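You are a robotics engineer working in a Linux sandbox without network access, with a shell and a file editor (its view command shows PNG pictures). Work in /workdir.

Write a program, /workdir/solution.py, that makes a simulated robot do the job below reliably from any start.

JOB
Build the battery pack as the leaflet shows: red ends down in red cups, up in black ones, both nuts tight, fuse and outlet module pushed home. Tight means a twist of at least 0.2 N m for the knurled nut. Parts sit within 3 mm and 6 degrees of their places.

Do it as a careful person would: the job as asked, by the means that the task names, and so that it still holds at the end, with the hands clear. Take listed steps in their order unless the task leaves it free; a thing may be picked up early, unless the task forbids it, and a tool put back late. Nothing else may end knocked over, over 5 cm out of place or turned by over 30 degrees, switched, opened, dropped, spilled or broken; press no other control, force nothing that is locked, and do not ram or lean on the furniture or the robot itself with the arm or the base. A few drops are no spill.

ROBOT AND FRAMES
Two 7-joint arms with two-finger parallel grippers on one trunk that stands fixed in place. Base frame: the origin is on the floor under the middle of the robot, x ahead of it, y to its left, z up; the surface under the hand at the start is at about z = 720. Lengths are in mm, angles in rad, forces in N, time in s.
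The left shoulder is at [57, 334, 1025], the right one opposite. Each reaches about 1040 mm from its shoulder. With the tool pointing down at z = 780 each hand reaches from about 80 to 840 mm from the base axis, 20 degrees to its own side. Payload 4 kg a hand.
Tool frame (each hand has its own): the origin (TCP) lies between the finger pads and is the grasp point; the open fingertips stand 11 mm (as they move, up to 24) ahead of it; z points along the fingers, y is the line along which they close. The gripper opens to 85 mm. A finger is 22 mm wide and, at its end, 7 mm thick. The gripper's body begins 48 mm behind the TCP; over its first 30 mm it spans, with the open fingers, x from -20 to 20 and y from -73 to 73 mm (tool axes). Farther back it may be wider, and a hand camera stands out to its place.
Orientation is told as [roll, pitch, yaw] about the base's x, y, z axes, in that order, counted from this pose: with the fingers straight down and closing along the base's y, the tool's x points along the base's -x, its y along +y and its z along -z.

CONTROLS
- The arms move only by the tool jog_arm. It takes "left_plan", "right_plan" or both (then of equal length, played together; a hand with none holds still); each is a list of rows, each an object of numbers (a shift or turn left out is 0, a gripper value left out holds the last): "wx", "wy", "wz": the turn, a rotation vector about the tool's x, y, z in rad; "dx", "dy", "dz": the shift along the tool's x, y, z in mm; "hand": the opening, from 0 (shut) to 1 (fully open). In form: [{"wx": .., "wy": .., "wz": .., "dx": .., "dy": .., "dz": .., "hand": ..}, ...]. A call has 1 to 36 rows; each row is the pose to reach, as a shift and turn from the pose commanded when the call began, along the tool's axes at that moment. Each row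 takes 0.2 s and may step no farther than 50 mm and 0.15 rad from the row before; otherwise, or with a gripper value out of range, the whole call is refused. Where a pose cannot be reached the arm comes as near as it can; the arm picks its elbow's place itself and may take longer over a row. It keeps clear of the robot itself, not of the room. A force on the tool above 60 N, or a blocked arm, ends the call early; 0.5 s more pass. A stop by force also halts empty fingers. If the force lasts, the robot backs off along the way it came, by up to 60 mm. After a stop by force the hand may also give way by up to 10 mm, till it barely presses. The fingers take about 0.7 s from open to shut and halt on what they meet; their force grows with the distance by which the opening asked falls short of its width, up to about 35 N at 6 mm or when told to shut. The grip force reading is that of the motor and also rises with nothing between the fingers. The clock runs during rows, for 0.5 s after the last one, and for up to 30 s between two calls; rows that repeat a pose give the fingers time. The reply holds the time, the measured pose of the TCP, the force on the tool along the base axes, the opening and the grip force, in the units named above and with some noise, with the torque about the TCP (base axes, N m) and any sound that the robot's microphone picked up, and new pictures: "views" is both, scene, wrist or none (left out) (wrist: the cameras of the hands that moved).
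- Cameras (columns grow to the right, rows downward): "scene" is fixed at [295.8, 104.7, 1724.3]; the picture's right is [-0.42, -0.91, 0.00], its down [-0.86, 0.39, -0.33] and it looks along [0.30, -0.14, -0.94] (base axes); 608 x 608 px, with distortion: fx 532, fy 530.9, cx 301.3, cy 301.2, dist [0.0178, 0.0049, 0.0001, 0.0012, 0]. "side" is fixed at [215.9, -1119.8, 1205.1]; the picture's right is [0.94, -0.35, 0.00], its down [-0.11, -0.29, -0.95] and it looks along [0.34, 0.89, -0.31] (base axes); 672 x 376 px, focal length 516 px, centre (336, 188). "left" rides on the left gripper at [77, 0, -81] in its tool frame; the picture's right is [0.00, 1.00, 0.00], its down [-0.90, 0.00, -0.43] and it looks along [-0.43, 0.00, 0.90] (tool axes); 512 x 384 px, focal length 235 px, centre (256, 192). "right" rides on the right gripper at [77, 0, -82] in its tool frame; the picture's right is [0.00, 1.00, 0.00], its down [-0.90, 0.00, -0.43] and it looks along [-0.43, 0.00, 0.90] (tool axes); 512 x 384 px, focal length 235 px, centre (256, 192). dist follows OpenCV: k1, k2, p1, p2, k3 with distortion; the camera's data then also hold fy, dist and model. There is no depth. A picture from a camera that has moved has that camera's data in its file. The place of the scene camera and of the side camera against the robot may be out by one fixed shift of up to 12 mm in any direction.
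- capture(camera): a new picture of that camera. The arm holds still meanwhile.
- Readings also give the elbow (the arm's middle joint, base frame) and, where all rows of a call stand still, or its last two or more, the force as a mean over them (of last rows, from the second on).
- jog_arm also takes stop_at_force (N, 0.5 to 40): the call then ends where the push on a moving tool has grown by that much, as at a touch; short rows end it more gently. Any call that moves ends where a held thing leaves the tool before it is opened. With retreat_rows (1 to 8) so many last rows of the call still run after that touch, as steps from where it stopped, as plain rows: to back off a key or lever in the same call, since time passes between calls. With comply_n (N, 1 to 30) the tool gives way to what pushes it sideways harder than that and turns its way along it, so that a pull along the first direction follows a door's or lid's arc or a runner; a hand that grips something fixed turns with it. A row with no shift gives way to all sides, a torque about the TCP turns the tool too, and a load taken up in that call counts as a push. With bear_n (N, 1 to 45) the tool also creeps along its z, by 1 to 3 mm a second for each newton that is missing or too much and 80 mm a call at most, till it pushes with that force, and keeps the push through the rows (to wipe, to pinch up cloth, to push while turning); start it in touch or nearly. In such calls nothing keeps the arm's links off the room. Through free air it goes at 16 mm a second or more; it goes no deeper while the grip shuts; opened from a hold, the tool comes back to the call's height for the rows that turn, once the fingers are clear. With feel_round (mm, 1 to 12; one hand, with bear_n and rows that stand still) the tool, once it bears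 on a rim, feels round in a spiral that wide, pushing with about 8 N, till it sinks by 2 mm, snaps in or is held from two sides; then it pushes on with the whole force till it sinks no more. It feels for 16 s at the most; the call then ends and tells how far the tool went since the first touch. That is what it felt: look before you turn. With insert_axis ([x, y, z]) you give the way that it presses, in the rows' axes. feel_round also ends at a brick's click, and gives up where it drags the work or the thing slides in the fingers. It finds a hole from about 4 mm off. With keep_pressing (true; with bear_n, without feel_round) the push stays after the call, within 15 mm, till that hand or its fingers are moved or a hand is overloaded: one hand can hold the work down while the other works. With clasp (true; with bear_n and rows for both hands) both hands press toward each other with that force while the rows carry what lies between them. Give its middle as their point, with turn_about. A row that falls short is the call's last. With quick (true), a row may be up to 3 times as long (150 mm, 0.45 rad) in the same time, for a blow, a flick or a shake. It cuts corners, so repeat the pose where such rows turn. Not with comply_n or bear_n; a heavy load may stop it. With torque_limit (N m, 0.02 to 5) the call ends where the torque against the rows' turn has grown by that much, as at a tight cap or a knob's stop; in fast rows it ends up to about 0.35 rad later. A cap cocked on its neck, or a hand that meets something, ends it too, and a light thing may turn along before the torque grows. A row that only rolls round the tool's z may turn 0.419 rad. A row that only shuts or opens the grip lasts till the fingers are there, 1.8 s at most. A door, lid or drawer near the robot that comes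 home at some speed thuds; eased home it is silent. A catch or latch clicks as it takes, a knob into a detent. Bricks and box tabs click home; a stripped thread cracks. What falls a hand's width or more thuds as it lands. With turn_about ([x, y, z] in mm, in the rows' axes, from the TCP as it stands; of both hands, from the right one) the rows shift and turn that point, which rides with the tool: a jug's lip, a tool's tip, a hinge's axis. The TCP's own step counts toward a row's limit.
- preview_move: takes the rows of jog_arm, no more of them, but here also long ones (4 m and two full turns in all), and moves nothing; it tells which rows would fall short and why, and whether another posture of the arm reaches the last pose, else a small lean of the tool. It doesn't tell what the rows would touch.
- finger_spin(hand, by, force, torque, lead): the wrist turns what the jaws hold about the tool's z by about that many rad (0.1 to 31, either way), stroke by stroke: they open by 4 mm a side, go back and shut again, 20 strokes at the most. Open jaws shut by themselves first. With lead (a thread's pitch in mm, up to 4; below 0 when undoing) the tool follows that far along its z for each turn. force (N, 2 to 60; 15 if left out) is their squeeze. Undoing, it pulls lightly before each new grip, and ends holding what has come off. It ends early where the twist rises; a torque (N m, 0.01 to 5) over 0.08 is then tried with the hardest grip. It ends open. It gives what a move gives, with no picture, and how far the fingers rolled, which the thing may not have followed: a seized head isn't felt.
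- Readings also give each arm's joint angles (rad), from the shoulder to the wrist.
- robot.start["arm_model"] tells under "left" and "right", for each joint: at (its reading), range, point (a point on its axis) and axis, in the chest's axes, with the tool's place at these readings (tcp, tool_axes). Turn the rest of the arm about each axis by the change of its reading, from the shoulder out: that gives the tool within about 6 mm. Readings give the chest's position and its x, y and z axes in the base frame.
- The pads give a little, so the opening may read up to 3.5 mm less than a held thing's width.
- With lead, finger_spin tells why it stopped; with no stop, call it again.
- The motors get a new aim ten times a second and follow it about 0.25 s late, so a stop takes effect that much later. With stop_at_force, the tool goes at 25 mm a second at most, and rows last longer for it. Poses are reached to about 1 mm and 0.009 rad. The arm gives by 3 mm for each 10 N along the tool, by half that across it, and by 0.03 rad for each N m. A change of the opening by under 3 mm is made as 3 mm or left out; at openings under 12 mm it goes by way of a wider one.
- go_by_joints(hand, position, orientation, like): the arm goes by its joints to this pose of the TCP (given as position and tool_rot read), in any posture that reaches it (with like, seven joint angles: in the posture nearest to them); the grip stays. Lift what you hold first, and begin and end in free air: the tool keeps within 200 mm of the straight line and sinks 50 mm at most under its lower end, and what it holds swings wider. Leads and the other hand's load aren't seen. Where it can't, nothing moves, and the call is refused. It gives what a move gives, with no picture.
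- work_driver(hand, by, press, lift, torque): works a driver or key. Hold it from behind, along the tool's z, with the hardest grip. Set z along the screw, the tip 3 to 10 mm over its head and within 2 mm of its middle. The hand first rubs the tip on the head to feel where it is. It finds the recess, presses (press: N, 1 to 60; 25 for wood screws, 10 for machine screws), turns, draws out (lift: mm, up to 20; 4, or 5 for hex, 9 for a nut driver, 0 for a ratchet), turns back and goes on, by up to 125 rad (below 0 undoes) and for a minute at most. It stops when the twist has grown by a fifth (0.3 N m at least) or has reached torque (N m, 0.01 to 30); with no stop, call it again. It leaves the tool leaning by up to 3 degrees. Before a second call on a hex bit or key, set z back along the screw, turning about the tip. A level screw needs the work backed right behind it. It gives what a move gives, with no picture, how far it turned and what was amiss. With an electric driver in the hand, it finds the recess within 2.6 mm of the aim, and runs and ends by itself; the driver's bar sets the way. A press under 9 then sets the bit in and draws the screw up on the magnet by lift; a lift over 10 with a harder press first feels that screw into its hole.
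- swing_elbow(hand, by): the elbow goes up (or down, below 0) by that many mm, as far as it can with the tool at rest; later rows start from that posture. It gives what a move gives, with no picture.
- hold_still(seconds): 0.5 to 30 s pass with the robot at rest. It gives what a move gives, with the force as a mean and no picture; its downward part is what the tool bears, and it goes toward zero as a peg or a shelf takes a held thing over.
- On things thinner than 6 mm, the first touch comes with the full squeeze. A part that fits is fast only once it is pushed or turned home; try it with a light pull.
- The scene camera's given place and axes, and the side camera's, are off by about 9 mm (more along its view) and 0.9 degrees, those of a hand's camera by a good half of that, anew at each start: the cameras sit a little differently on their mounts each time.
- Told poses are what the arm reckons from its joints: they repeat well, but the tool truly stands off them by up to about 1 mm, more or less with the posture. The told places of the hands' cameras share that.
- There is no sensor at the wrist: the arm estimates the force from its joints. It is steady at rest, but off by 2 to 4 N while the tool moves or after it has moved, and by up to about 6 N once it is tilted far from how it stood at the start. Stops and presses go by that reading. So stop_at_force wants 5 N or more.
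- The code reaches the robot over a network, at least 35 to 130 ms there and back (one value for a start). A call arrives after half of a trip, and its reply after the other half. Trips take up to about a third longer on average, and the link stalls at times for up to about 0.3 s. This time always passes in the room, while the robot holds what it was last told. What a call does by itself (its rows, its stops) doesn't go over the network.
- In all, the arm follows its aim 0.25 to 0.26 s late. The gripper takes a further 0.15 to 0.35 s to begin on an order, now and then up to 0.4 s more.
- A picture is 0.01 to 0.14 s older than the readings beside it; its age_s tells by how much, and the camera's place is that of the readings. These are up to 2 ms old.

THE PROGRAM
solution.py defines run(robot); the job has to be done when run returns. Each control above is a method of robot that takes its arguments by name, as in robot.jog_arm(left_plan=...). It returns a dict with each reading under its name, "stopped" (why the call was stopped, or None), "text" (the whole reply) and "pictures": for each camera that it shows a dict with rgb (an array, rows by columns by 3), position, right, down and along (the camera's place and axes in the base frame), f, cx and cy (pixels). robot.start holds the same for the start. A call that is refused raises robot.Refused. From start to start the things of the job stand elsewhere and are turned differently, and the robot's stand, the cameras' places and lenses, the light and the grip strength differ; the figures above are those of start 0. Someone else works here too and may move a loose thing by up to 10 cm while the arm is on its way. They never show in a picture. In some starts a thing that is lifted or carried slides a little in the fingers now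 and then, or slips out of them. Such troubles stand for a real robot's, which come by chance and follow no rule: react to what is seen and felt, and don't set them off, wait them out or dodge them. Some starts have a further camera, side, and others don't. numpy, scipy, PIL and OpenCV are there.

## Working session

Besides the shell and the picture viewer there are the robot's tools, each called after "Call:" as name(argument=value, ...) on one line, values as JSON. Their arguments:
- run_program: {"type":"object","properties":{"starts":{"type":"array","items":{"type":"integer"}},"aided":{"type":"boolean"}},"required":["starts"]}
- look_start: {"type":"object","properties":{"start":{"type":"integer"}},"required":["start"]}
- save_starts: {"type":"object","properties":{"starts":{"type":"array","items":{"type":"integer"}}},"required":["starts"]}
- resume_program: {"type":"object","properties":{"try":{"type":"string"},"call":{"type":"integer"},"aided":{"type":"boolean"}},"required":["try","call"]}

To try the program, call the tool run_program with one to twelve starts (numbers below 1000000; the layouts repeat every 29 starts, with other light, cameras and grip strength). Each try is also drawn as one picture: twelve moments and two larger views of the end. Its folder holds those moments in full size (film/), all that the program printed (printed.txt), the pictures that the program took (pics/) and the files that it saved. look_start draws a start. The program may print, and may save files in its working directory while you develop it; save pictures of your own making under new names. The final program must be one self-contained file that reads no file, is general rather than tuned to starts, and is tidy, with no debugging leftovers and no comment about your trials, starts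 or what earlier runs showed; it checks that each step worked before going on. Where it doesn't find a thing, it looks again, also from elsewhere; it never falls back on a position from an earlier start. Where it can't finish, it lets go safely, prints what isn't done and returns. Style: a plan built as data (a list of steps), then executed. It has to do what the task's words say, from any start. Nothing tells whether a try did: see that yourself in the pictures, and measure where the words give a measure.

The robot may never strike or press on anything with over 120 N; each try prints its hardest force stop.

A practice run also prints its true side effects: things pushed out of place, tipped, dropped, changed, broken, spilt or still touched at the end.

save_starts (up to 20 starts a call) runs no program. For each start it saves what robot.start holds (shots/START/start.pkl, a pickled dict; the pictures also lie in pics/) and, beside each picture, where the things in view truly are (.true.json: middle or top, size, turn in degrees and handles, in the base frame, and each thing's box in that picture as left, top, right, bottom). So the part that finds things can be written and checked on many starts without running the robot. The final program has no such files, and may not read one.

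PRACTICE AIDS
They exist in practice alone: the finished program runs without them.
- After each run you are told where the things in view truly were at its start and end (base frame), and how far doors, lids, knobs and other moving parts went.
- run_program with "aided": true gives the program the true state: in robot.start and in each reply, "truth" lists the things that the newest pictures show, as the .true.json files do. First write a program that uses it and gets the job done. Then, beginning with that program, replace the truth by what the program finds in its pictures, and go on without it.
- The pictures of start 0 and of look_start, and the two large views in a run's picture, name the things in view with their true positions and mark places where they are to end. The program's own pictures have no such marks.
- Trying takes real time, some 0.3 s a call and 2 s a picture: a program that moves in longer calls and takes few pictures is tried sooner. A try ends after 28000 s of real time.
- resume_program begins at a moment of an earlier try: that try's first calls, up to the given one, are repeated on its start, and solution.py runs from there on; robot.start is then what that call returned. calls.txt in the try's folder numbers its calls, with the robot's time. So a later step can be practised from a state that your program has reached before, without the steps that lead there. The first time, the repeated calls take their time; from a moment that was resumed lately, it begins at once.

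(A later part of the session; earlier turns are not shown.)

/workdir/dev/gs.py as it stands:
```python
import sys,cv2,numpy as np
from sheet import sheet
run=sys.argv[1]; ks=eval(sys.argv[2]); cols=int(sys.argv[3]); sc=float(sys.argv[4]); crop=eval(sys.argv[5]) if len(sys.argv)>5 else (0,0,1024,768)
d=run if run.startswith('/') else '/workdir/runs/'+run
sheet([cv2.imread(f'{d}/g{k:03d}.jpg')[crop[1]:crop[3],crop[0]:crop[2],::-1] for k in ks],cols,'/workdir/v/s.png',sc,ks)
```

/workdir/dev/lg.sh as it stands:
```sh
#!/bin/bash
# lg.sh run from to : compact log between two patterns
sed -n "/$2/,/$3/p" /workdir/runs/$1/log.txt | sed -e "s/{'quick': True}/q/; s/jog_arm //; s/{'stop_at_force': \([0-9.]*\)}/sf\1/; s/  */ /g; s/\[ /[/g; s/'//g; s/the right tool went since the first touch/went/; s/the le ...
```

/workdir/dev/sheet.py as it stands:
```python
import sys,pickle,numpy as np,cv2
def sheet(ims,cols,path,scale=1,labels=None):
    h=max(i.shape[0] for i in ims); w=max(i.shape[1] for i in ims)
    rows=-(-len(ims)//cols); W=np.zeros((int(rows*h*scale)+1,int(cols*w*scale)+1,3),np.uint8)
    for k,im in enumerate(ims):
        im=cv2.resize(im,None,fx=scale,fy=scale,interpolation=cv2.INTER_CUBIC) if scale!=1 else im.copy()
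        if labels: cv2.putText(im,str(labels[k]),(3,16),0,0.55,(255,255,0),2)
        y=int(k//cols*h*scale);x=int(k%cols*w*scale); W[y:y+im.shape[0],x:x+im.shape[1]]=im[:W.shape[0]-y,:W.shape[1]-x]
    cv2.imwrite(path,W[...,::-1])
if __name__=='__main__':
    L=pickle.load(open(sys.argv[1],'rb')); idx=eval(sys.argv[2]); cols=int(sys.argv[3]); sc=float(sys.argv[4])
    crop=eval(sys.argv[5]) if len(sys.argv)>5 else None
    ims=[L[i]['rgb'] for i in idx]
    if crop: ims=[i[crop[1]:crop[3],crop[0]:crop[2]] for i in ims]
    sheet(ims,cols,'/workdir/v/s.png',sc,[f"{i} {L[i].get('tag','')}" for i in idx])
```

```bash
cd /workdir; sed -i '/self.core = /d' src/20_shapes.py; dev/lg.sh 013_start12 "STEP sleeve 1" "STEP sleeve 2" 200 | cut -c1-170 | grep -v "^ #[0-9]* t[0-9.]* q L.* R " | head -24; echo; dev/lg.sh 013_start12 "STEP board" "STEP nut 1" 200 | grep -v " q [LR]"; dev/lg.sh 013_start17 "#454" "#474" 220; cd dev; python gs.py 013_start17 "(152,153,154,155)" 2 0.7
```

```text
STEP sleeve 1 t382 call 223
 MOVE fetch left cost 1.6 [728.1 126. 791.1] z [0.2 -0.05 -0.98] y [-0.26 -0.97 -0. ] 16.0 1.0s
 v79 follow sleeve merit 0.80 moved [-0.36 -0.37 0. ] 9.01 err [-0.05 -0.01 0.13]
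 #227 REFUSED jog_arm was refused: row 1 steps farther than a row can; nothing moved
!! sleeve 1: was refused: row 1 steps farther than a row can; nothing moved
 #228 t391.4 L [727.2 126.4 879.6] r3 e[-0.8 0.5 0.5]/0.12 F[0.4 1. 1. ] o36.0
STOCK missing [fuse] boar[670 -350 752] hold[550 39 752] red [598 -331 737] blue[775 -257 737] blac[769 -391 737] outl[588 -421 747] slee[732 125 760] nut[550 -121 740] s
 MOVE fetch left cost 1.6 [728.3 126.6 791.1] z [0.19 -0.07 -0.98] y [-0.36 -0.93 -0. ] 16.0 0.8s
 #279 t478.3 q L [727.1 124.5 829. ] r5 e[-1.2 -2.1 0.2]/0.13 F[0.4 0.6 1.1] o36.3 q7 -0.2
 v104 follow sleeve merit 0.85 moved [-0.19 -0.58 0. ] 7.33 err [-0.06 -0.01 0.13]
 #281 t481.4 sf10 L [726.6 123.9 791.1] r6 e[-1.3 -1.6 -0.1]/0.05 F[1.3 -0.7 1.8] o36.3
 #282 t482.9 L [726.6 123.9 791.4] r1 e[-1.3 -1.6 0.2]/0.05 F[1.4 -0.8 1.5] o15.6
 MOVE seat left cost 0.9 [717.4 -8.4 801. ] z [0.1 -0.18 -0.98] y [-0.87 -0.5 0. ] None 0.0s
 #284 t487.3 q L [717. -8.7 910.7] r10 e[-0.4 -0.2 0.8]/0.18 F[1. 0. 1.2] o15.6 q7 0.5
 v105 load sleeve merit 0.69 off [-0.29 0.21 -0.13 0.04] 
 v105 follow base merit 0.46 moved [-0.2 -0.99 0. ] 0.05 err [0.24 -0.01 -0.53]
 #286 t490.5 L [717.3 -10.4 898.4] r3 e[-0.2 -0.9 0.3]/0.32 F[0.8 0.3 0.6] o15.6
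 v106 load sleeve merit 0.67 off [-0.26 0.19 -0.12 0.05] 
 v106 follow base merit 0.49 moved [-0.02 -0.22 0. ] 0.01 err [0.21 -0. -0.45]
 miss 1.02 [-0.12 -0.69 97.99 -0.27 0.1 0.14]
 #288 t492.7 L [716.7 -9.7 898.5] r3 e[-0.7 0. 0.3]/0.46 F[-0.2 -0.2 2.6] o15.6
 v107 load sleeve merit 0.68 off [-0.28 0.18 -0.13 0.01] 
 v107 follow base merit 0.49 moved [0.08 0.4 0. ] 0.07 err [0.23 -0. -0.47]
 miss 0.57 [-0.9 -0.39 98.12 0.35 -0.33 0.12]

STEP board t674 call 388
 MOVE fetch right cost 1.1 [669.5 -369.1 769.6] z [0. 0.03 -1. ] y [1. -0. -0.] 36.0 0.1s
 v139 follow board merit 0.68 moved [0.12 -0.28 0. ] 0.04 err [0.07 -0.01 -0.88]
 #392 t684.0 sf10 R [670. -369.3 769.3] r4 e[0.4 0.1 0.6]/0.24 F[-0.6 -0.5 2.9] o56.4
 #393 t686.0 R [670. -369.3 769.4] r1 e[0.4 0.1 0.7]/0.24 F[-1.4 -0.3 2.6] o36.0
 MOVE seat right cost 0.3 [720.3 -108.9 847. ] z [0. 0.03 -1. ] y [1. -0. 0.] None 0.0s
 v140 load board merit 0.66 off [-0.03 -0.02 0.22 -0.05] 
 v140 follow base merit 0.63 moved [0.93 -2.01 0. ] 0.09 err [0.08 -0.03 -1.03]
 #397 t692.6 R [722.2 -110.9 869.4] r5 e[1. 0. 0.4]/0.09 F[-1.4 1.6 0.3] o36.0
 v141 load board merit 0.64 off [0.01 -0.04 0.1 0.03] 
 miss 1.06 [0.95 0.04 23.35 0.05 -0.06 0.06]
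 #399 t694.9 R [720.6 -109.8 868.3] r3 e[-0.6 1.1 -0.5]/0.19 F[1. 0.4 0. ] o36.0
 v142 load board merit 0.64 off [-0.01 -0.04 0.11 0.02] 
 miss 1.59 [-0.64 1.13 22.24 0.03 0.07 0.17]
 #401 t697.2 R [721.1 -111.8 868.7] r3 e[-0.1 -0.9 -0.2]/0.35 F[-0.2 0.1 1.5] o36.0
 v143 load board merit 0.64 off [0.01 -0.03 0.1 0.02] 
 miss 1.19 [-0.14 -0.85 22.65 -0.02 0.06 -0.34]
 #403 t700.5 sf7.0 R [721.4 -111.9 866. ] r15 e[0.3 -0.1 25.6]/0.06 F[-0.8 0. 2.5] o36.0
 > touch
 sink h 20.0 drift [0.3 -0.1]
 #404 t705.5 {bear_n: 8, feel_round: 3, insert_axis: [-0.03, 0.0, 1.0]} R [721.7 -111.9 854.1] r1 e[0.3 0. -11.9]/4.96 F[-1. 0.5 1.3] o36.0
 > stopped in row 1 (right hand): it sank and bears again, or is held from two sides {went: [0.1, -0.2, -12.0]} 
 #405 t707.2 sf7.0 R [721.7 -111.9 854.1] r7 e[0. 0. 13.7]/0.00 F[-1.7 0.1 1.1] o36.0
 > touch
 sink h 8.1 drift [0. 0.]
!! board: the board does not go down
 #406 t708.7 R [721.2 -111.9 903.6] r3 e[-0.5 0. -0.5]/0.00 F[-1.2 -1.7 -0.9] o36.0
 v144 EXAM board merit 0.64 off [0.45 -0.05 0.01 1.88] far 0.65 [0.53 -0.04 -0.1 1.95]
 MOVE seat right cost 0.3 [721.2 -110.8 847. ] z [0. 0. -1.] y [1. -0. 0.] None 0.0s
 v146 load board merit 0.70 off [-0.01 0.06 0.11 -0.1 ] 
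 v146 follow base merit 0.65 moved [-0.9 1.9 0. ] 0.17 err [-0. -0.01 -0.53]
 #414 t720.2 R [720.4 -109. 868.5] r5 e[0.1 -0. -0.9]/0.12 F[1.7 0. -0.3] o36.0
 v147 load board merit 0.69 off [-0.04 0.01 0.11 -0.09] 
 miss 0.14 [0.04 -0.08 21.92 0.08 -0.1 0.03]
 #416 t725.0 sf7.0 R [720.3 -108.6 845.4] r14 e[-0.1 0.4 4.4]/0.42 F[-1.7 1.5 3.2] o36.0
 > touch
 sink h -1.2 drift [-0.1 0.4]
 #417 t726.4 R [720.3 -108.8 845.3] r1 e[0. -0.2 -0.1]/0.53 F[-1.1 1. 3. ] o50.4
 #418 t727.8 R [720.3 -109. 887.5] r3 e[0. -0.4 0.1]/0.53 F[-1. 1.5 1.6] o50.4
 v148 follow base merit 0.66 moved [-0.22 -0.62 0. ] 0.00 err [0.03 0.01 -1.39]
 v148 bears board True share 0.94 [0.78 0.85] [720. -91. 829.]
STEP nut 1 t728 call 419
 #454 t1204.7 R [856.2 -500.4 748.2] r1 e[-0.2 -0. 0.2]/0.15 F[-3.3 -0.4 -1. ] o32.0
 MOVE pass right cost 4.7 [598.8 -115.9 910.1] z [-0.23 0.77 -0.59] y [-0.36 -0.63 -0.69] 21.2 0.0s
 #456 t1208.9 q L [614.2 -24.4 959.9] r12 e[0.2 0.3 0.6]/0.07 F[-2.2 2.7 2.6] o37.2 q7 1.2 R [598.5 -115.7 910.2] r12 e[-0.3 0.3 0. ]/0.21 F[-2.2 -0.8 -0.8] o32.0 q7 -0.1
 v152 load fuse merit 0.67 off [0.31 0.2 0.12 0.06] far 0.74 [-1.89 0.08 3.25 0.32]
 #459 t1212.2 L [603.5 -60.4 931.8] r2 e[0.2 -0.3 -0.1]/0.21 F[-2.7 3.4 0.2] o37.2
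 #460 t1214.2 sf10 L [597.4 -79. 917.6] r3 e[-0.3 -0.4 -0. ]/0.19 F[-1.5 2.2 0.4] o37.2
 offered moved [0.87 -1.68 0.47]
 #462 t1220.7 L [598.9 -77.6 917.5] r1 e[1.2 1. -0.1]/0.28 F[1. 4.4 -0.9] o25.2
 #463 t1222.1 L [597.7 -78.8 918. ] r1 e[-0. -0.2 0.4]/0.28 F[-0.9 2.8 0.2] o33.2
!! fuse: the fingers did not shut on the fuse
 #464 t1223.6 L [599.6 -73.6 938.4] r3 e[1.9 5. -29.2]/2.29 F[5.6 3. -12.8] o35.5
 #465 t1225.1 R [598.2 -116. 959.8] r3 e[-0.5 -0.1 -0.4]/0.15 F[-3.1 -1.1 -2.8] o32.0
 #467 t1228.8 q L [587.1 85. 945.7] r7 e[0.5 -5.4 25.5]/2.11 F[0.2 2.7 1.5] o85.2 q7 2.7 R [620.4 -19.6 960.5] r7 e[0.4 0.4 0.5]/0.20 F[-3.7 -0.2 -0.2] o32.0 q7 -1.0
!! fuse: the left hand did not get there
 #469 t1230.3 q L [587.1 90. 919.5] r1 e[0.5 -0.4 -0.7]/0.62 F[-1.3 1.2 2.1] o85.2 q7 2.7 R [620.4 -19.5 959.4] r1 e[0.4 0.5 -0.6]/0.11 F[-1.8 -0.2 -0.5] o32.0 q7 -1.0
 v155 EXAM fuse merit 0.48 off [0.29 0.07 -0. -0.08] far 0.51 [0.99 0.1 -0.5 -2. ]
 MOVE pass right cost 4.7 [598.6 -115.9 910.3] z [-0.23 0.77 -0.59] y [-0.35 -0.63 -0.69] 21.2 0.1s
 #473 t1236.1 q L [614. -23.5 959.5] r5 e[0.1 1.3 0.2]/0.28 F[-1.5 3.1 0.3] o37.2 q7 1.1 R [598.2 -115.8 909.8] r5 e[-0.4 0.1 -0.5]/0.13 F[-0.1 -0.9 2.7] o32.0 q7 -0.1
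 v157 load fuse merit 0.62 off [0.23 0.06 0.1 0.06] far 0.66 [-1.96 -0.02 2.99 0.24]
 #476 t1238.7 L [602.6 -59.8 930.5] r2 e[-0.5 0.3 -0.8]/0.33 F[-1.2 3.7 1.3] o37.2
 #477 t1241.3 sf10 L [597. -79.4 917.1] r3 e[-0.5 -0.7 -0.1]/0.32 F[-0.6 2.2 0.6] o37.2
 offered moved [0.7 -1.34 0.17]
 #479 t1247.8 L [598.6 -78.4 917. ] r1 e[1.1 0.3 -0.2]/0.30 F[0.1 3.4 0.2] o25.2
 #480 t1250.1 L [597.3 -78.9 916.4] r1 e[-0.2 -0.2 -0.8]/0.34 F[-2.4 2. 1. ] o33.2
!! fuse: the fingers did not shut on the fuse
 #481 t1251.6 L [599.7 -74.4 940.1] r3 e[2.2 4.3 -27.1]/1.92 F[6. 3.7 -16.2] o35.5
 #482 t1253.1 R [597.9 -115.3 959.5] r3 e[-0.5 0.5 -0.6]/0.19 F[-3.5 0.3 -0.7] o32.0
 #484 t1257.3 q L [587.2 84.7 943.1] r7 e[0.4 -5.7 22.8]/2.10 F[-1.6 1.7 1. ] o84.8 q7 2.5 R [619.9 -21.4 960.1] r7 e[-0.1 -1.4 0.1]/0.38 F[-2.2 0.6 -0.2] o32.0 q7 -1.1
!! fuse: the left hand did not get there
!! Not done: fuse; outlet module
 #486 t1261.5 q L [450.3 470.3 979.9] r8 e[0.3 0.3 -0.1]/0.22 F[0.3 3.4 -0.6] o84.8 q7 0.8 R [520.4 -110. 801.1] r8 e[0.5 0.3 0.5]/0.14 F[-3.5 0. -0.8] o32.0 q7 -1.0
 #487 t1265.7 sf7.0 R [519.6 -110.1 763.3] r17 e[-0.5 0.1 8.4]/0.07 F[-2.8 -1.4 -0.9] o32.0
 > touch
 sink h 2.8 drift [-0.8 -0.1]
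 #488 t1267.1 R [519.7 -110. 763.3] r1 e[0.1 0.1 0. ]/0.00 F[-2.1 -1. -1.6] o46.0
 #490 t1271.7 q L [449.6 470.6 981.2] r10 e[-0.4 0.6 1.2]/0.26 F[-0.1 2.6 -1.3] o84.8 q7 0.8 R [451.1 -470.1 979.6] r10 e[1.1 -0.1 -0.4]/0.24 F[-3. 0.6 -0.9] o46.0 q7 0.5
END t1272 calls 490[ WARN:0@0.017] global loadsave.cpp:275 findDecoder imread_('/workdir/runs/013_start17/g153.jpg'): can't open/read file: check file path/integrity
Traceback (most recent call last):
  File "/workdir/dev/gs.py", line 5, in <module>
    sheet([cv2.imread(f'{d}/g{k:03d}.jpg')[crop[1]:crop[3],crop[0]:crop[2],::-1] for k in ks],cols,'/workdir/v/s.png',sc,ks)
           ~~~~~~~~~~~~~~~~~~~~~~~~~~~~~~~^^^^^^^^^^^^^^^^^^^^^^^^^^^^^^^^^^^^^^
TypeError: 'NoneType' object is not subscriptable
```

```bash
cd /workdir; wc -l src/*.py; cat src/70_work.py
```

```text
   245 src/10_geometry.py
   182 src/20_shapes.py
   306 src/30_vision.py
   133 src/35_search.py
   303 src/40_scene.py
    60 src/45_relief.py
   285 src/50_arms.py
   223 src/60_routes.py
   357 src/70_work.py
    36 src/90_plan.py
  2130 total


# ---------------------------------------------------------------------------
# The work: looking, fetching, passing, seating, and checking each of them.
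# ---------------------------------------------------------------------------

# Stations of a hand camera: x and distance from the middle of the point that it looks at, heading and tilt.
# The second sweep is made only where the first one leaves something unfound; after trouble they are staggered.
SWEEPS = (
    ((620, 330, 180, 0), (660, 110, 225, -5), (740, 110, -25, 25), (760, 340, 0, 25), (570, 250, 0, 20), (690, 190, -90, 0)),
    ((700, 480, -90, 0), (620, 80, -90, 0), (850, 140, -20, 35), (830, 420, 15, 35), (590, 470, 30, 15), (560, 100, -30, 10)),
)
STATION_ORDER = ((0, 1), (1, 0), (2, 3), (3, 2), (4, 5), (5, 4))
STAGGERS = (0, 35, -35)
UNSEEN_TABLE = [box(680, 0, 420, 1400, TABLE_HEIGHT, 850), box(980, 0, 160, 1400, TABLE_HEIGHT, 1020)]
TOUCH, PUSH = 7.0, 22.0
GIVE = 0.8
SEEN = 0.25
SEATED, PLUGGED, PLUG_GRIP = 4.0, 5.5, 11.5
THREAD, PITCH, TWIST = 5.5, 1.0, 0.4
NUT_GRIP, NUT_OPENING = 3.5, 38
MOST_MOVES, MOST_TROUBLES, MOST_CHECKS, MOST_SPINS = 40, 9, 3, 5


class Builder:
    """Carries out the steps of the plan."""

    def __init__(self, robot):
        self.body, self.scene = Body(robot), Scene()
        self.fitted, self.done, self.troubles = {}, set(), 0
        self.stale, self.doubtful = True, False

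    def relief(self, *but):
        return Relief(self.scene.solids(*but) or UNSEEN_TABLE)

    def seat(self, step):
        return self.scene.one(step.host).pose @ step.offset

    # -- Looking --

    def sweep(self, stations):
        """Views of the whole mat from both hands."""
        middle, views = (self.scene.mat.middle[1] if self.scene.mat else -50) + STAGGERS[self.troubles % 3], []
        for pair in STATION_ORDER:
            goals = {}
            for arm, station in zip(self.body.arms, pair):
                x, y, heading, tilt = stations[station]
                point = np.array([x, middle + arm.side * y, TABLE_HEIGHT + MAT_THICKNESS])
                goals[arm] = arm.looking_at(point, 330, facing(arm.side * heading, tilt)), FULL_OPENING
            self.body.travel(goals, self.relief())
            for arm in self.body.arms:
                views.append(self.body.look(arm))
                views[-1].cover_hand(arm.load.solids if arm.load else ())
        return views

    def take_stock(self):
        views, held = [], [arm.load for arm in self.body.arms if arm.load]
        for stations in SWEEPS:
            views += self.sweep(stations)
            self.scene.take_in(views, held)
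            if not self.scene.missing(PARTS, held):
                break
        if not self.scene.pack:
            raise Trouble("the base was not found")
        self.stale = False

    def glance(self, arm, things):
        """One picture, which sets right the poses of the hand, its load and some things."""
        view, hiding = self.body.look(arm), []
        view.error.pose = np.eye(4) if things else arm.error
        if arm.load:
            (score, arm.load.pose), (slid_score, _) = self.scene.fit_load([view], arm.load)
            if slid_score > score + 0.1 + 0.12 * arm.checks or score < SEEN and not arm.checks:
                raise Trouble(f"the {arm.load.shape.name} may have slid in the fingers")
            hiding = moved(view.hand, arm.load.solids)
        if things:
            if self.scene.follow(view, things, hiding) < SEEN:
                self.stale = True
                raise Trouble(f"the {things[0].shape.name} is not where it was")
            arm.error = view.error.pose
        return view

    def examine(self, arm):
        """Shows a load to the other hand's camera, to learn how it lies in the fingers."""
        other, load = self.body.other(arm), arm.load
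        arm.error = other.error = np.eye(4)
        shown, attitude = shift(620, arm.side * 20, 960) @ facing(arm.side * 30, 0), facing(arm.side * 75, 72)
        eye = apply(shown, load.middle) - apply(attitude, other.told_mount[:3, 3] + (170 + load.shape.radius / 2) * (Z - X / 8))
        self.body.travel({arm: (shown, None), other: (pose(eye) @ attitude, FULL_OPENING)}, self.relief())
        (score, place), slid = self.scene.fit_load([self.body.look(arm), self.body.look(other)], load)
        if slid[0] > score + 0.04:
            score, place = slid
        load.pose = load.gripped = place
        arm.checks += 1
        if score < SEEN or arm.checks > MOST_CHECKS:
            self.shed(arm)

    # -- Handling --

    def take_hold(self, arm, thing, place, width):
        """Shuts a hand on a part that is at a place."""
        self.body.grip(arm, 0)
        if not width - 5 < arm.opening < width + 2.5:
            self.body.grip(arm, max(width, arm.opening) + 8)
            raise Trouble(f"the fingers did not shut on the {thing.shape.name}")
        thing.pose = thing.gripped = squared(thing.shape, inv(arm.tool) @ place, width)
        arm.load, arm.width, arm.checks = thing, width, 0

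    def let_go(self, arm, place):
        """Opens a hand as far as there is room, leaves its part at a place, and rises."""
        thing, arm.load = arm.load, None
        self.body.grip(arm, arm.width + self.relief().slack(arm.tool, arm.width, 14))
        thing.pose, thing.askew = place, False
        self.scene.things.append(thing)
        self.body.rise(arm, 6, 20, 42)
        return thing

    def sink(self, arm, level, force=TOUCH):
        """Goes straight down till the hand pushes with a force, or would at a level. Returns its height over that."""
        depths, whole = [0.0], arm.target[2, 3] - level + force * GIVE
        while depths[-1] < whole:
            depths.append(min(depths[-1] + (5 if 6 < depths[-1] < whole - 22 and force == TOUCH else 2), whole))
        self.body.play({arm: [shift(z=-depth) @ arm.target for depth in depths[1:] or depths]}, stop_at_force=force)
        height = arm.tool[2, 3] - level
        if gap(arm.aim, arm.told)[0] > 3:
            self.body.play({arm: [shift(z=-1) @ arm.tool]})
        return height

    def shed(self, arm):
        """Puts down a load on a free spot by touch, however it lies in the fingers."""
        shape, attitude = arm.load.shape, aligning(arm.target[:3, 2], -Z) @ pose(axes=arm.target[:3, :3])
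        lowest = pose(free_spots(self.body, self.scene, shape)[0] + fingertip(arm.opening) * Z) @ attitude
        self.body.travel({arm: (arm.within_reach(shift(z=2 * shape.radius) @ lowest), None)}, self.relief())
        self.sink(arm, lowest[2, 3])
        arm.load, self.stale = None, True
        self.body.grip(arm, min(arm.opening + 14, FULL_OPENING))

    def fetch(self, move, step):
        arm, thing, relief = move.arm, move.thing, self.relief(move.thing)
        grasp = inv(thing.pose) @ move.tool
        opening = min(move.width + relief.slack(move.tool, move.width, 20), FULL_OPENING)
        rise = self.relief().excess(move.tool[None], arm.bulk(opening), 12)[0] + 18
        self.body.travel({arm: (shift(z=rise) @ move.tool, opening)}, self.relief())
        view = self.glance(arm, [thing])
        if not self.troubles and next(self.scene.gone(view), None):
            raise Trouble("something has been moved")
        tool = thing.pose @ grasp
        path = [arm.within_reach(shift(z=z) @ tool) for z in np.r_[np.arange(rise - 6, 6, -8), 3, 0]]
        if self.body.play({arm: path}, stop_at_force=10)["stopped"] and arm.tool[2, 3] > tool[2, 3] + 2:
            raise Trouble(f"the fingers met something on the way to the {thing.shape.name}")
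        self.take_hold(arm, thing, thing.pose, move.width)
        self.scene.things.remove(thing)

    def hand_over(self, move, step):
        giver, taker, planned = move.arm, self.body.other(move.arm), move.arm.load.pose
        opening, taker.error = min(move.width + 16, FULL_OPENING), np.eye(4)
        self.body.travel({giver: (move.tool, None), taker: (move.tool @ move.taking @ shift(z=-STANDOFF), opening)}, self.relief())
        self.glance(giver, [])
        offered, views = Thing(step.shape, giver.tool @ giver.load.pose), [self.body.look(taker)]
        goal = offered.pose @ inv(planned) @ move.taking
        self.body.glide(taker, goal @ shift(z=-24))
        if self.body.glide(taker, goal, 8, stop_at_force=10)["stopped"]:
            self.body.glide(taker, goal @ shift(z=-STANDOFF))
            raise Trouble("the hands did not meet well")
        views.append(self.body.look(taker))
        fingers = Solids(moved(giver.tool, gripper(giver.opening)))
        adjust([Trace(view, offered, fingers) for view in views], [Freedom([offered], pose(offered.middle), OFFERED)], [3, 2, 1.5])
        self.take_hold(taker, giver.load, offered.pose, move.width)
        giver.load = None
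        self.body.grip(giver, min(giver.width + 12, FULL_OPENING))
        self.body.glide(giver, giver.target @ shift(z=-STANDOFF))

    def park(self, move, step):
        arm, planned = move.arm, move.arm.load.pose
        self.body.travel({arm: (shift(z=16) @ move.tool, None)}, self.relief())
        self.glance(arm, [])
        tool = move.tool @ planned @ inv(arm.load.pose)
        self.body.glide(arm, shift(z=6) @ tool)
        if self.sink(arm, tool[2, 3]) > SEATED:
            self.stale = True
            raise Trouble("something is in the way on the mat")
        self.glance(arm, [self.let_go(arm, move.tool @ planned)])

    def deliver(self, move, step):
        arm = move.arm
        twin = inv(self.seat(step)) @ move.tool @ arm.load.pose

        def over(height):
            return shift(z=height) @ self.seat(step) @ twin @ inv(arm.load.pose)

        low = step.entry + 3
        high = max(self.relief().excess(move.tool[None], arm.bulk(arm.opening), 16)[0] + 14, low + 8)
        covering = step.shape in LARGE_PARTS
        self.body.travel({arm: (shift(-70 * covering) @ over(high), None)}, self.relief())
        self.glance(arm, self.scene.pack)
        path = stretch(arm.target, over(high), 25) + stretch(over(high), over(low + 3), 20) + [over(low)]
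        self.body.play({arm: [arm.within_reach(tool) for tool in path]})
        for tries_left in (2, 1, 0):
            self.glance(arm, [] if covering else self.scene.pack)
            arm.aim = arm.told
            if self.miss(arm, over(0)) < 0.5 or not tries_left:
                break
            self.body.play({arm: stretch(arm.target, over(low + 3), 20) + [over(low + 1.5), over(low)]})
        step.insert(self, arm, step, over(0)[2, 3])
        self.adopt(self.let_go(arm, self.seat(step)), step)
        self.confirm(arm, step)

    @staticmethod
    def miss(arm, tool):
        """How far, sideways, the underside of the load is from where it would be at a tool pose."""
        hull = apply(arm.load.pose, arm.load.shape.hull)
        now, then = apply(arm.tool, hull), apply(tool, hull)
        return norm((now - then)[then[:, 2] < then[:, 2].min() + 1, :2], axis=1).max()

    def in_seat(self, thing, step):
        """Whether a thing is in a step's seat, or farther down its thread than that."""
        seat = self.seat(step)
        place = shift(z=np.clip(apply(seat, thing.shape.middle)[2] - thing.middle[2], 0, THREAD)) @ thing.pose
        return any(np.less(gap(place, twin), (2.5, 9)).all() for twin in seat @ step.shape.twins)

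    def adopt(self, thing, step):
        self.scene.join(thing, self.scene.one(step.host).seat @ step.offset)
        self.fitted[step.name] = thing

    def confirm(self, arm, step):
        """Looks whether a step's part is in its seat; if not, it counts as loose again."""
        if self.scene.bears_out(self.glance(arm, self.scene.pack), self.fitted[step.name], True) is False:
            self.scene.pack.remove(self.fitted.pop(step.name))
            raise Trouble(f"the {step.shape.name} is not seen in its place")

    # -- Ways to bring a part home; `level` is the height of the hand when the part is there --

    def feel_round(self, arm, level):
        """Feels for the hole with a part that bears on a rim, and lowers it. Returns its height over its seat."""
        self.body.play({arm: [arm.target]}, bear_n=8, feel_round=3, insert_axis=(-arm.tool[2, :3]).tolist())
        return self.sink(arm, level)

    def slide_home(self, arm, step, level):
        if self.sink(arm, level) > SEATED and self.feel_round(arm, level) > SEATED:
            raise Trouble(f"the {step.shape.name} does not go down")

    def plug_in(self, arm, step, level):
        if self.sink(arm, level) < PLUG_GRIP and self.sink(arm, level, PUSH) < PLUGGED:
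            return
        if self.feel_round(arm, level) > PLUG_GRIP or self.sink(arm, level, PUSH) > PLUGGED:
            raise Trouble(f"the {step.shape.name} does not go in")

    # -- Ways to make a part fast once it is in --

    def hover(self, step, height, opening):
        """Brings the hand that reaches it best over a step's part, pointing at a spot on that part's axis.

        Returns the arm, and its pose with the fingertips at that spot.
        """
        def pointing(attitude):
            tips = apply(self.fitted[step.name].pose, height * Z)
            return pose(tips, attitude[:3, :3]) @ shift(z=-fingertip(opening))

        options = []
        for arm, heading in itertools.product(self.body.arms, range(0, 360, 30)):
            tool = pointing(arm.within_reach(shift(z=3) @ pointing(facing(heading, 0))))
            cost = arm.strain(tool) + angle(tool[:3, 2], -Z) / 2 + gap(arm.tool, tool)[0] / 1000
            options.append((cost + self.relief().crowding(shift(z=3)[None] @ tool, opening)[0].clip(0, 9), arm, tool))
        _, arm, tool = min(options, key=lambda option: option[0])
        self.body.travel({arm: (shift(z=24) @ tool, opening)}, self.relief())
        self.glance(arm, self.scene.pack)
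        self.body.play({arm: [arm.within_reach(shift(z=z) @ pointing(tool)) for z in (20, 16, 13)]})
        return arm, pointing(tool)

    def press_home(self, step):
        arm, tool = self.hover(step, step.shape.high[2], 0)
        self.sink(arm, tool[2, 3])
        height = self.sink(arm, tool[2, 3], PUSH + 8)
        self.body.rise(arm, 6, 20, 42)
        self.confirm(arm, step)
        if height > SEATED:
            raise Trouble(f"the {step.shape.name} stands proud")

    def gauge(self, arm, nut):
        """Looks how high on its rod a nut is, and returns its height over the board."""
        self.scene.sound(self.glance(arm, self.scene.pack), nut, BOARD_TOP + np.arange(-1, THREAD + 3, 0.25))
        return nut.seat[2, 3] - BOARD_TOP

    def tighten(self, step):
        nut = self.fitted[step.name]
        arm, tool = self.hover(step, NUT_GRIP, NUT_OPENING)
        tool = shift(z=BOARD_TOP - nut.seat[2, 3] + min(self.gauge(arm, nut), THREAD)) @ tool
        self.body.play({arm: [shift(z=z) @ tool for z in (9, 5, 2, 0)]}, stop_at_force=10)
        for _ in range(MOST_SPINS):
            why = self.body.work(arm, "finger_spin", by=31, force=15, torque=TWIST, lead=PITCH)["stopped"] or ""
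            if why:
                break
        self.body.rise(arm, 5, 14)
        height = self.gauge(arm, nut)
        self.body.rise(arm, 28)
        self.confirm(arm, step)
        if "torque" not in why or height > 2.5:
            raise Trouble("the nut is not tight")

    # -- One step --

    def advance(self, step):
        """Makes the next move toward the end of a step."""
        if self.doubtful and self.body.holder:
            self.examine(self.body.holder)
        self.doubtful = False
        if self.stale:
            self.take_stock()
        if step.name in self.fitted:
            if step.secure:
                step.secure(self, step)
            self.done.add(step.name)
            return
        things = [thing for thing in self.scene.loose if thing.shape is step.shape]
        for thing in things:
            if self.in_seat(thing, step):
                return self.adopt(thing, step)
        if not things and not self.body.holder:
            raise Trouble(f"no {step.shape.name} was found")
        strays = [thing for thing in things if self.scene.over_pack(thing)]
        move = Router(self.body, self.scene, step, self.seat(step)).next_move(strays or things)
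        if move is NO_MOVE:
            if self.body.holder:
                self.shed(self.body.holder)
            raise Trouble(f"no way was found to fit the {step.shape.name}")
        {"fetch": self.fetch, "pass": self.hand_over, "park": self.park, "seat": self.deliver}[move.kind](move, step)

    def recover(self):
        """After trouble the hands rise; a part that is still held is to be examined, else all is looked over anew."""
        for arm in self.body.arms:
            with contextlib.suppress(Trouble):
                if arm.tool[2, 3] < 930:
                    self.body.rise(arm, 8, 25, 50)
        self.doubtful, self.stale = True, self.stale or not self.body.holder

    def carry_out(self, step):
        """Returns whether the step got done."""
        self.troubles = 0
        for _ in range(MOST_MOVES):
            try:
                self.advance(step)
            except Trouble as trouble:
                print(f"{step.name}: {trouble}")
                self.troubles += 1
                self.recover()
            if step.name in self.done or self.troubles == MOST_TROUBLES:
                break
        return step.name in self.done

    def stand_clear(self):
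        """Puts down what is still held, and takes the hands away from the work."""
        for arm in self.body.arms:
            with contextlib.suppress(Trouble):
                if arm.load:
                    self.shed(arm)
        with contextlib.suppress(Trouble):
            self.body.travel({arm: (arm.rest, None) for arm in self.body.arms}, self.relief())
```

```bash
cd /workdir; cat src/50_arms.py src/90_plan.py
```

```text
# ---------------------------------------------------------------------------
# The arms, and moving them.
# ---------------------------------------------------------------------------

DOWN = turn(Y, 180)
FULL_OPENING = 85.0
REACH = 729.0
ROW_SHIFT, ROW_TURN = 65.0, 13.0
CRUISE = TABLE_HEIGHT + MAT_THICKNESS + CELL.high[2] + 14
HAND_BALLS = np.array([[0, 0, 5, 30], [0, 0, -50, 70], [0, 0, -120, 60], [80, 0, -120, 50], [0, 0, -210, 55], [0, 0, -300, 55]])


class Trouble(Exception):
    """A move or a check went wrong; the step may be tried again."""


def facing(heading, tilt):
    """A tool that leans from straight down toward a heading, with its camera on that side."""
    return turn(Z, heading) @ turn(Y, -tilt) @ DOWN @ turn(Z, 180)


def camera_pose(picture):
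    axes = np.c_[picture["right"], picture["down"], picture["along"]]
    return pose(picture["position"], Rotation.from_matrix(axes).as_matrix())


def signed_angle(a, b, axis):
    return np.arctan2((np.cross(a, b) * axis).sum(-1), (a * b).sum(-1))


class Arm:
    """One arm: its build, its readings, the pose that it was last told, and what it holds."""

    def __init__(self, name, start):
        self.name, self.side = name, 1 if name == "left" else -1
        self.error, self.load, self.width, self.checks = np.eye(4), None, None, 0
        self.read(start)
        self.aim = self.told
        self.told_mount = inv(self.told) @ camera_pose(start["pictures"][name])
        self.mount = Mount(self.told_mount)
        model, straight, points = start["arm_model"][name], np.eye(4), []
        for at, point, axis in zip(model["at"], model["point"], model["axis"]):
            points.append(apply(straight, point))
            straight = straight @ about(point, turn(axis, -np.degrees(at)))
        chest = pose(start["chest position"], np.transpose(start["chest axes"]))
        self.shoulder = apply(chest, np.r_[points[0][:2], points[1][2]])
        self.upper, self.fore, self.hand = np.diff([p[2] for p in points[1::2] + [apply(straight, model["tcp"])]])

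    def read(self, reply):
        axes = Rotation.from_euler("xyz", reply[self.name + "_tool_rot"]).as_matrix()
        self.told = pose(reply[self.name + "_position"], axes) @ DOWN
        self.opening, self.force = reply[self.name + "_opening"], np.array(reply[self.name + "_force"])
        self.joints = np.array(reply[self.name + "_joint angles"])

    @property
    def tool(self):
        """Where the tool truly stands, going by the last look."""
        return self.told @ self.error

    @property
    def target(self):
        """Where the tool is truly held to."""
        return self.aim @ self.error

    def spans(self, tools):
        """From the shoulder to the wrist, for some tool poses."""
        return tools[..., :3, 3] - self.hand * tools[..., :3, 2] - self.shoulder

    def posture(self, tools):
        """With the elbow up: the wrist's distance, its bend, and the turns of the joints before and after the bend."""
        span = self.spans(tools)
        distance, out = norm(span, axis=-1), unit(span)
        along = (self.upper ** 2 - self.fore ** 2 + distance[..., None] ** 2) / (2 * distance[..., None])
        hinge = unit(np.cross(Z, out))
        forearm = unit(span - along * out - np.sqrt(np.maximum(self.upper ** 2 - along ** 2, 0)) * np.cross(out, hinge))
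        pointing = tools[..., :3, 2]
        bend = unit(np.cross(forearm, pointing))
        bend *= np.where((bend * hinge).sum(-1, keepdims=True) < -0.5, -1, 1)
        return (distance, signed_angle(forearm, pointing, bend),
                signed_angle(hinge, bend, forearm), signed_angle(-bend, tools[..., :3, 1], pointing))

    def joint_angles(self, tool):
        """The joint angles for a tool pose, with the elbow up."""
        (x, y, z), (distance, bend, before, after) = self.spans(tool), self.posture(tool)
        at_shoulder, at_wrist = (np.arccos(np.clip((a * a + distance ** 2 - b * b) / (2 * a * distance), -1, 1))
                                 for a, b in ((self.upper, self.fore), (self.fore, self.upper)))
        return np.array([-self.side * np.arctan2(y, x), np.arccos(z / distance) - at_shoulder, 0,
                         at_shoulder + at_wrist, self.side * before, bend, self.side * after]).tolist()

    def strain(self, tools, reserve=0):
        """What it costs to take each tool pose: infinite where the arm cannot, or not with some mm in reserve."""
        distance, bend, _, roll = self.posture(tools)
        distance, bend, roll = distance + reserve, np.abs(bend) + reserve / 200, np.abs(roll) + reserve / 200
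        cost = 0.6 * ramp(distance, 695, REACH) ** 2 + 0.1 * roll + 1.5 * ramp(roll, 1.9, 2.7) + 2 * ramp(bend, 1.7, 2.0)
        cost += 2.5 * ramp(-self.side * (self.spans(tools) + self.shoulder)[..., 1], 0, 250)
        return np.where((distance < REACH) & (distance > 320) & (roll < 2.75) & (bend < 2.0), cost, np.inf)

    def within_reach(self, tool):
        """The tool pose, leant about its TCP as far as the arm needs it."""
        inward = self.shoulder - tool[:3, 3]
        most = (inward @ inward + self.hand ** 2 - REACH ** 2) / (2 * norm(inward) * self.hand)
        lean = angle(-tool[:3, 2], inward) - np.degrees(np.arccos(np.clip(most, -1, 1)))
        return about(tool[:3, 3], turn(np.cross(-tool[:3, 2], inward), max(lean, 0))) @ tool

    def windings(self, goal):
        """The extra turns with which the tool can roll to a pose, the one that suits the last joint first."""
        def last_joint(extra):
            _, _, before, after = self.posture(between(self.target, goal, np.linspace(0, 1, 25), extra))
            total = np.unwrap(before + after)
            return abs(self.side * (self.joints[4] + self.joints[6]) + total[-1] - total[0] - before[-1])

        return sorted((0, 1, -1), key=last_joint)[:2]

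    def bulk(self, opening):
        """Points on the hand and its load, in the tool frame."""
        load = [apply(self.load.pose, self.load.shape.hull[::3])] if self.load else []
        return np.vstack([*hand_points(2 * round(opening / 2)), *load])

    def looking_at(self, point, distance, attitude):
        """The pose of a tool in that attitude whose camera looks at a point from that distance."""
        return self.within_reach(pose(point - apply(attitude @ self.told_mount, distance * Z)) @ attitude)

    @property
    def rest(self):
        return shift(450, self.side * 470, 980) @ facing(-self.side * 20, 0)


def stretch(A, B, most_shift, most_turn=6.0, extra=0):
    """Row poses from A to B."""
    fine = between(A, B, np.linspace(0, 1, 5), extra)
    distance, degrees = np.sum([gap(a, b) for a, b in zip(fine, fine[1:])], 0)
    count = max(1, int(np.ceil(max(distance / most_shift, degrees / most_turn))))
    return list(between(A, B, np.arange(1, count + 1) / count, extra))


def nearest_approach(paths):
    """How near two hands come on paths of equal length."""
    a, b = (np.array([apply(tool, HAND_BALLS[:, :3]) for tool in path]) for path in paths)
    return (norm(a[:, :, None] - b[:, None], axis=-1) - HAND_BALLS[:, 3] - HAND_BALLS[:, 3:]).min()


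class Body:
    """Both arms, and all calls to the robot."""

    def __init__(self, robot):
        self.robot, self.arms = robot, [Arm(name, robot.start) for name in ("left", "right")]

    @property
    def holder(self):
        return next((arm for arm in self.arms if arm.load), None)

    def other(self, arm):
        return self.arms[arm is self.arms[0]]

    def call(self, control, **arguments):
        try:
            reply = getattr(self.robot, control)(**arguments)
        except self.robot.Refused as refusal:
            raise Trouble(f"{control} was refused: {refusal}") from None
        if "left_position" in reply:
            for arm in self.arms:
                arm.read(reply)
        return reply

    def work(self, arm, control, **arguments):
        """Calls a control that moves an arm to a pose of its own choosing."""
        reply = self.call(control, hand=arm.name, **arguments)
        arm.aim = arm.told
        return reply

    @staticmethod
    def rows(arm, path, openings=()):
        rows, before = [], np.zeros(3)
        for tool, opening in itertools.zip_longest(path, openings):
            move = untwist(inv(arm.aim) @ tool @ inv(arm.error))
            move[3:] = before = min((move[3:], move[3:] - 2 * np.pi * unit(move[3:])), key=lambda w: norm(w - before))
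            rows.append(dict(zip(("dx", "dy", "dz", "wx", "wy", "wz"), move.tolist())))
            if opening is not None:
                rows[-1]["hand"] = float(np.clip(opening / FULL_OPENING, 0, 1))
        return rows

    def play(self, paths, openings=None, **options):
        """Moves the arms through row poses. With options, the caller expects a touch; else a stop is trouble."""
        free, openings = not set(options) - {"quick"}, openings or {}
        while True:
            plans = {arm: self.rows(arm, path, openings.get(arm, ())) for arm, path in paths.items()}
            turned = np.max([[norm([row["wx"], row["wy"], row["wz"]]) for row in plan] for plan in plans.values()], 0)
            count = int(min([36, len(turned), *np.flatnonzero(turned > 3.6)]))
            reply = self.call("jog_arm", **{arm.name + "_plan": plan[:count] for arm, plan in plans.items()}, **options)
            for arm, path in paths.items():
                wanted = path[count - 1] @ inv(arm.error)
                astray = reply["stopped"] or "bear_n" in options or free and max(gap(wanted, arm.told)) > 3
                arm.aim = arm.told if astray else between(wanted, arm.told, [0.4 * free])[0]
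            for arm in self.arms:
                if arm.load and arm.opening < arm.width - 5.5:
                    arm.load = None
                    raise Trouble("the part slipped out of the fingers")
            if free and reply["stopped"]:
                raise Trouble(reply["stopped"])
            if reply["stopped"] or count == len(turned):
                return reply
            paths = {arm: path[count:] for arm, path in paths.items()}
            openings = {arm: values[count:] for arm, values in openings.items()}

    def glide(self, arm, goal, step=30.0, **options):
        """A short, straight move."""
        return self.play({arm: stretch(arm.target, goal, step)}, **options)

    def rise(self, arm, *heights):
        self.play({arm: [arm.within_reach(shift(z=height) @ arm.target) for height in heights]})

    def grip(self, arm, opening):
        self.call("jog_arm", **{arm.name + "_plan": [{"hand": float(np.clip(opening / FULL_OPENING, 0, 1))}]})

    def look(self, arm):
        picture = self.call("capture", camera=arm.name)["pictures"][arm.name]
        return View(picture, arm.mount, arm.told, arm.opening)

    @staticmethod
    def course(arm, goal, opening, relief, extra):
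        """Row poses and openings that take a hand up, over all that is in the way, and down to a pose."""
        start, opening = arm.target, arm.opening if opening is None else opening
        over = between(start, goal, np.linspace(0, 1, 31), extra)
        rises = relief.excess(over, arm.bulk(max(opening, arm.opening)), 16) + 16
        if norm(goal[:2, 3] - start[:2, 3]) > 25:
            rises = np.maximum(rises, CRUISE - (arm.bulk(opening) @ over[:, 2, :3].T).min(0) - over[:, 2, 3])
        level = (over[:, 2, 3] + rises)[rises > 0].max(initial=0)
        first, last = (shift(z=max(level - tool[2, 3], 0)) @ tool for tool in (start, goal))
        up = stretch(start, first, 40) if first[2, 3] > start[2, 3] else []
        if up and gap(start, up[0])[0] > 15:
            up.insert(0, shift(z=8) @ start)
        down = stretch(last, goal, 40) if last[2, 3] > goal[2, 3] else []
        path = up + stretch(first, last, ROW_SHIFT, ROW_TURN, extra) + down
        openings = [None] * len(up) + [None if arm.load else opening] * (len(path) - len(up))
        return [arm.within_reach(tool) for tool in path], openings

    def travel(self, goals, relief):
        """Takes hands to poses in free air; `goals` has a pose and an opening for each. An idle hand makes way."""
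        goals = dict(goals)
        arm, other = next(iter(goals)), self.other(next(iter(goals)))
        if other not in goals:
            path = between(arm.target, goals[arm][0], np.linspace(0, 1, 9))
            if nearest_approach([path, [other.target] * 9]) < 130 and gap(other.target, other.rest)[0] > 10:
                goals[other] = other.rest, None
        for extras in itertools.product(*(each.windings(goal) for each, (goal, _) in goals.items())):
            courses = {each: self.course(each, *goals[each], relief, extra) for each, extra in zip(goals, extras)}
            paths, openings = self.timed(courses)
            thinned = {each: path[::-1][::1 + len(path) // 37][::-1] for each, path in paths.items()}
            preview = self.call("preview_move", **{each.name + "_plan": self.rows(each, thinned[each]) for each in paths})
            if "fall short" not in preview["text"]:
                self.play(paths, openings, quick=True)
                break
        else:
            for each in reversed(goals):
                self.detour(each, *goals[each], relief)
        for each, (goal, opening) in goals.items():
            if max(gap(each.tool, each.within_reach(goal))) > 6:
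                raise Trouble(f"the {each.name} hand did not get there")
            if opening is not None and abs(each.opening - opening) > 3:
                self.grip(each, opening)

    @staticmethod
    def timed(courses):
        """Paths and openings of equal length, in which the first hand waits for as long as the other is in its way."""
        options = []
        for wait in range(0, 2 + len(list(courses.values())[-1][0]) if len(courses) > 1 else 1, 2):
            waits = dict(zip(courses, (wait, 0)))
            length = max(waits[arm] + len(path) for arm, (path, _) in courses.items())
            paths = {arm: ([arm.target] * waits[arm] + path + path[-1:] * length)[:length] for arm, (path, _) in courses.items()}
            openings = {arm: ([None] * waits[arm] + values + [None] * length)[:length] for arm, (_, values) in courses.items()}
            options.append((min(nearest_approach(paths.values()), 40) - wait if len(paths) > 1 else 0, paths, openings))
        return max(options, key=lambda option: option[0])[1:]

    def detour(self, arm, goal, opening, relief):
        """Goes to a pose by the joints, well above everything, where rows cannot get there."""
        level = max(relief.excess(tool[None], arm.bulk(FULL_OPENING), 120)[0] + tool[2, 3] for tool in (arm.target, goal))
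        first, last = (arm.within_reach(shift(z=np.clip(level + 70 - tool[2, 3], 0, 170)) @ tool) for tool in (arm.target, goal))
        self.play({arm: [arm.within_reach(tool) for tool in stretch(arm.target, shift(z=first[2, 3] - arm.target[2, 3]) @ arm.target, 30)]})
        self.work(arm, "go_by_joints", position=last[:3, 3].tolist(), like=arm.joint_angles(last),
                  orientation=Rotation.from_matrix((last @ DOWN)[:3, :3]).as_euler("xyz").tolist())
        if opening is not None:
            self.grip(arm, opening)
        self.glide(arm, arm.within_reach(goal))


# ---------------------------------------------------------------------------
# The plan, in the leaflet's order. A step has its part, the thing and the pose
# in which that has its seat, the way down from first touch to seat, how it is
# put in, how it is made fast afterwards, and how far the hand may lean.
# ---------------------------------------------------------------------------

Step = namedtuple("Step", "name shape host offset entry insert secure most_lean", defaults=(Builder.slide_home, None, 90))

PLAN = [
    *(Step(f"cell {i + 1}, red end up", CELL, BASE, shift(x, y, 9.7), 12.8)
      for i, (x, y, colour) in enumerate(CUPS) if colour == "black"),
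    *(Step(f"cell {i + 1}, red end down", CELL, BASE, shift(x, y, 74.7) @ UPSIDE_DOWN, 12.8)
      for i, (x, y, colour) in enumerate(CUPS) if colour == "red"),
    *(Step(f"sleeve {i + 1}", SLEEVE, BASE, shift(0, y, 9.7), ROD_TOP - 9.7) for i, y in enumerate(RODS)),
    Step("holder", HOLDER, BASE, shift(0, 0, 64.7), ROD_TOP - 64.7),
    Step("red link", RED_LINK, HOLDER, shift(0, 40.5, 10), 14),
    Step("black link", BLACK_LINK, HOLDER, shift(0, -40.5, 10), 14),
    Step("blue link", BLUE_LINK, HOLDER, shift(0, 0, 10), 14),
    Step("board", BOARD, BASE, shift(0, 0, 84.7), ROD_TOP - 84.7),
    *(Step(f"nut {i + 1}", NUT, BASE, shift(0, y, BOARD_TOP + THREAD), ROD_TOP - BOARD_TOP - THREAD,
           secure=Builder.tighten, most_lean=7)
      for i, y in enumerate(RODS)),
    Step("fuse", FUSE, BOARD, pose(FUSE_SOCKET), 16.5, Builder.plug_in, Builder.press_home),
    Step("outlet module", OUTLET, BOARD, pose(OUTLET_SOCKET), 9.7, Builder.plug_in, Builder.press_home),
]


def run(robot):
    builder = Builder(robot)
    for index, step in enumerate(PLAN):
        if not builder.carry_out(step):
            print("Not done:", "; ".join(step.name for step in PLAN[index:]))
            break
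    builder.stand_clear()
```

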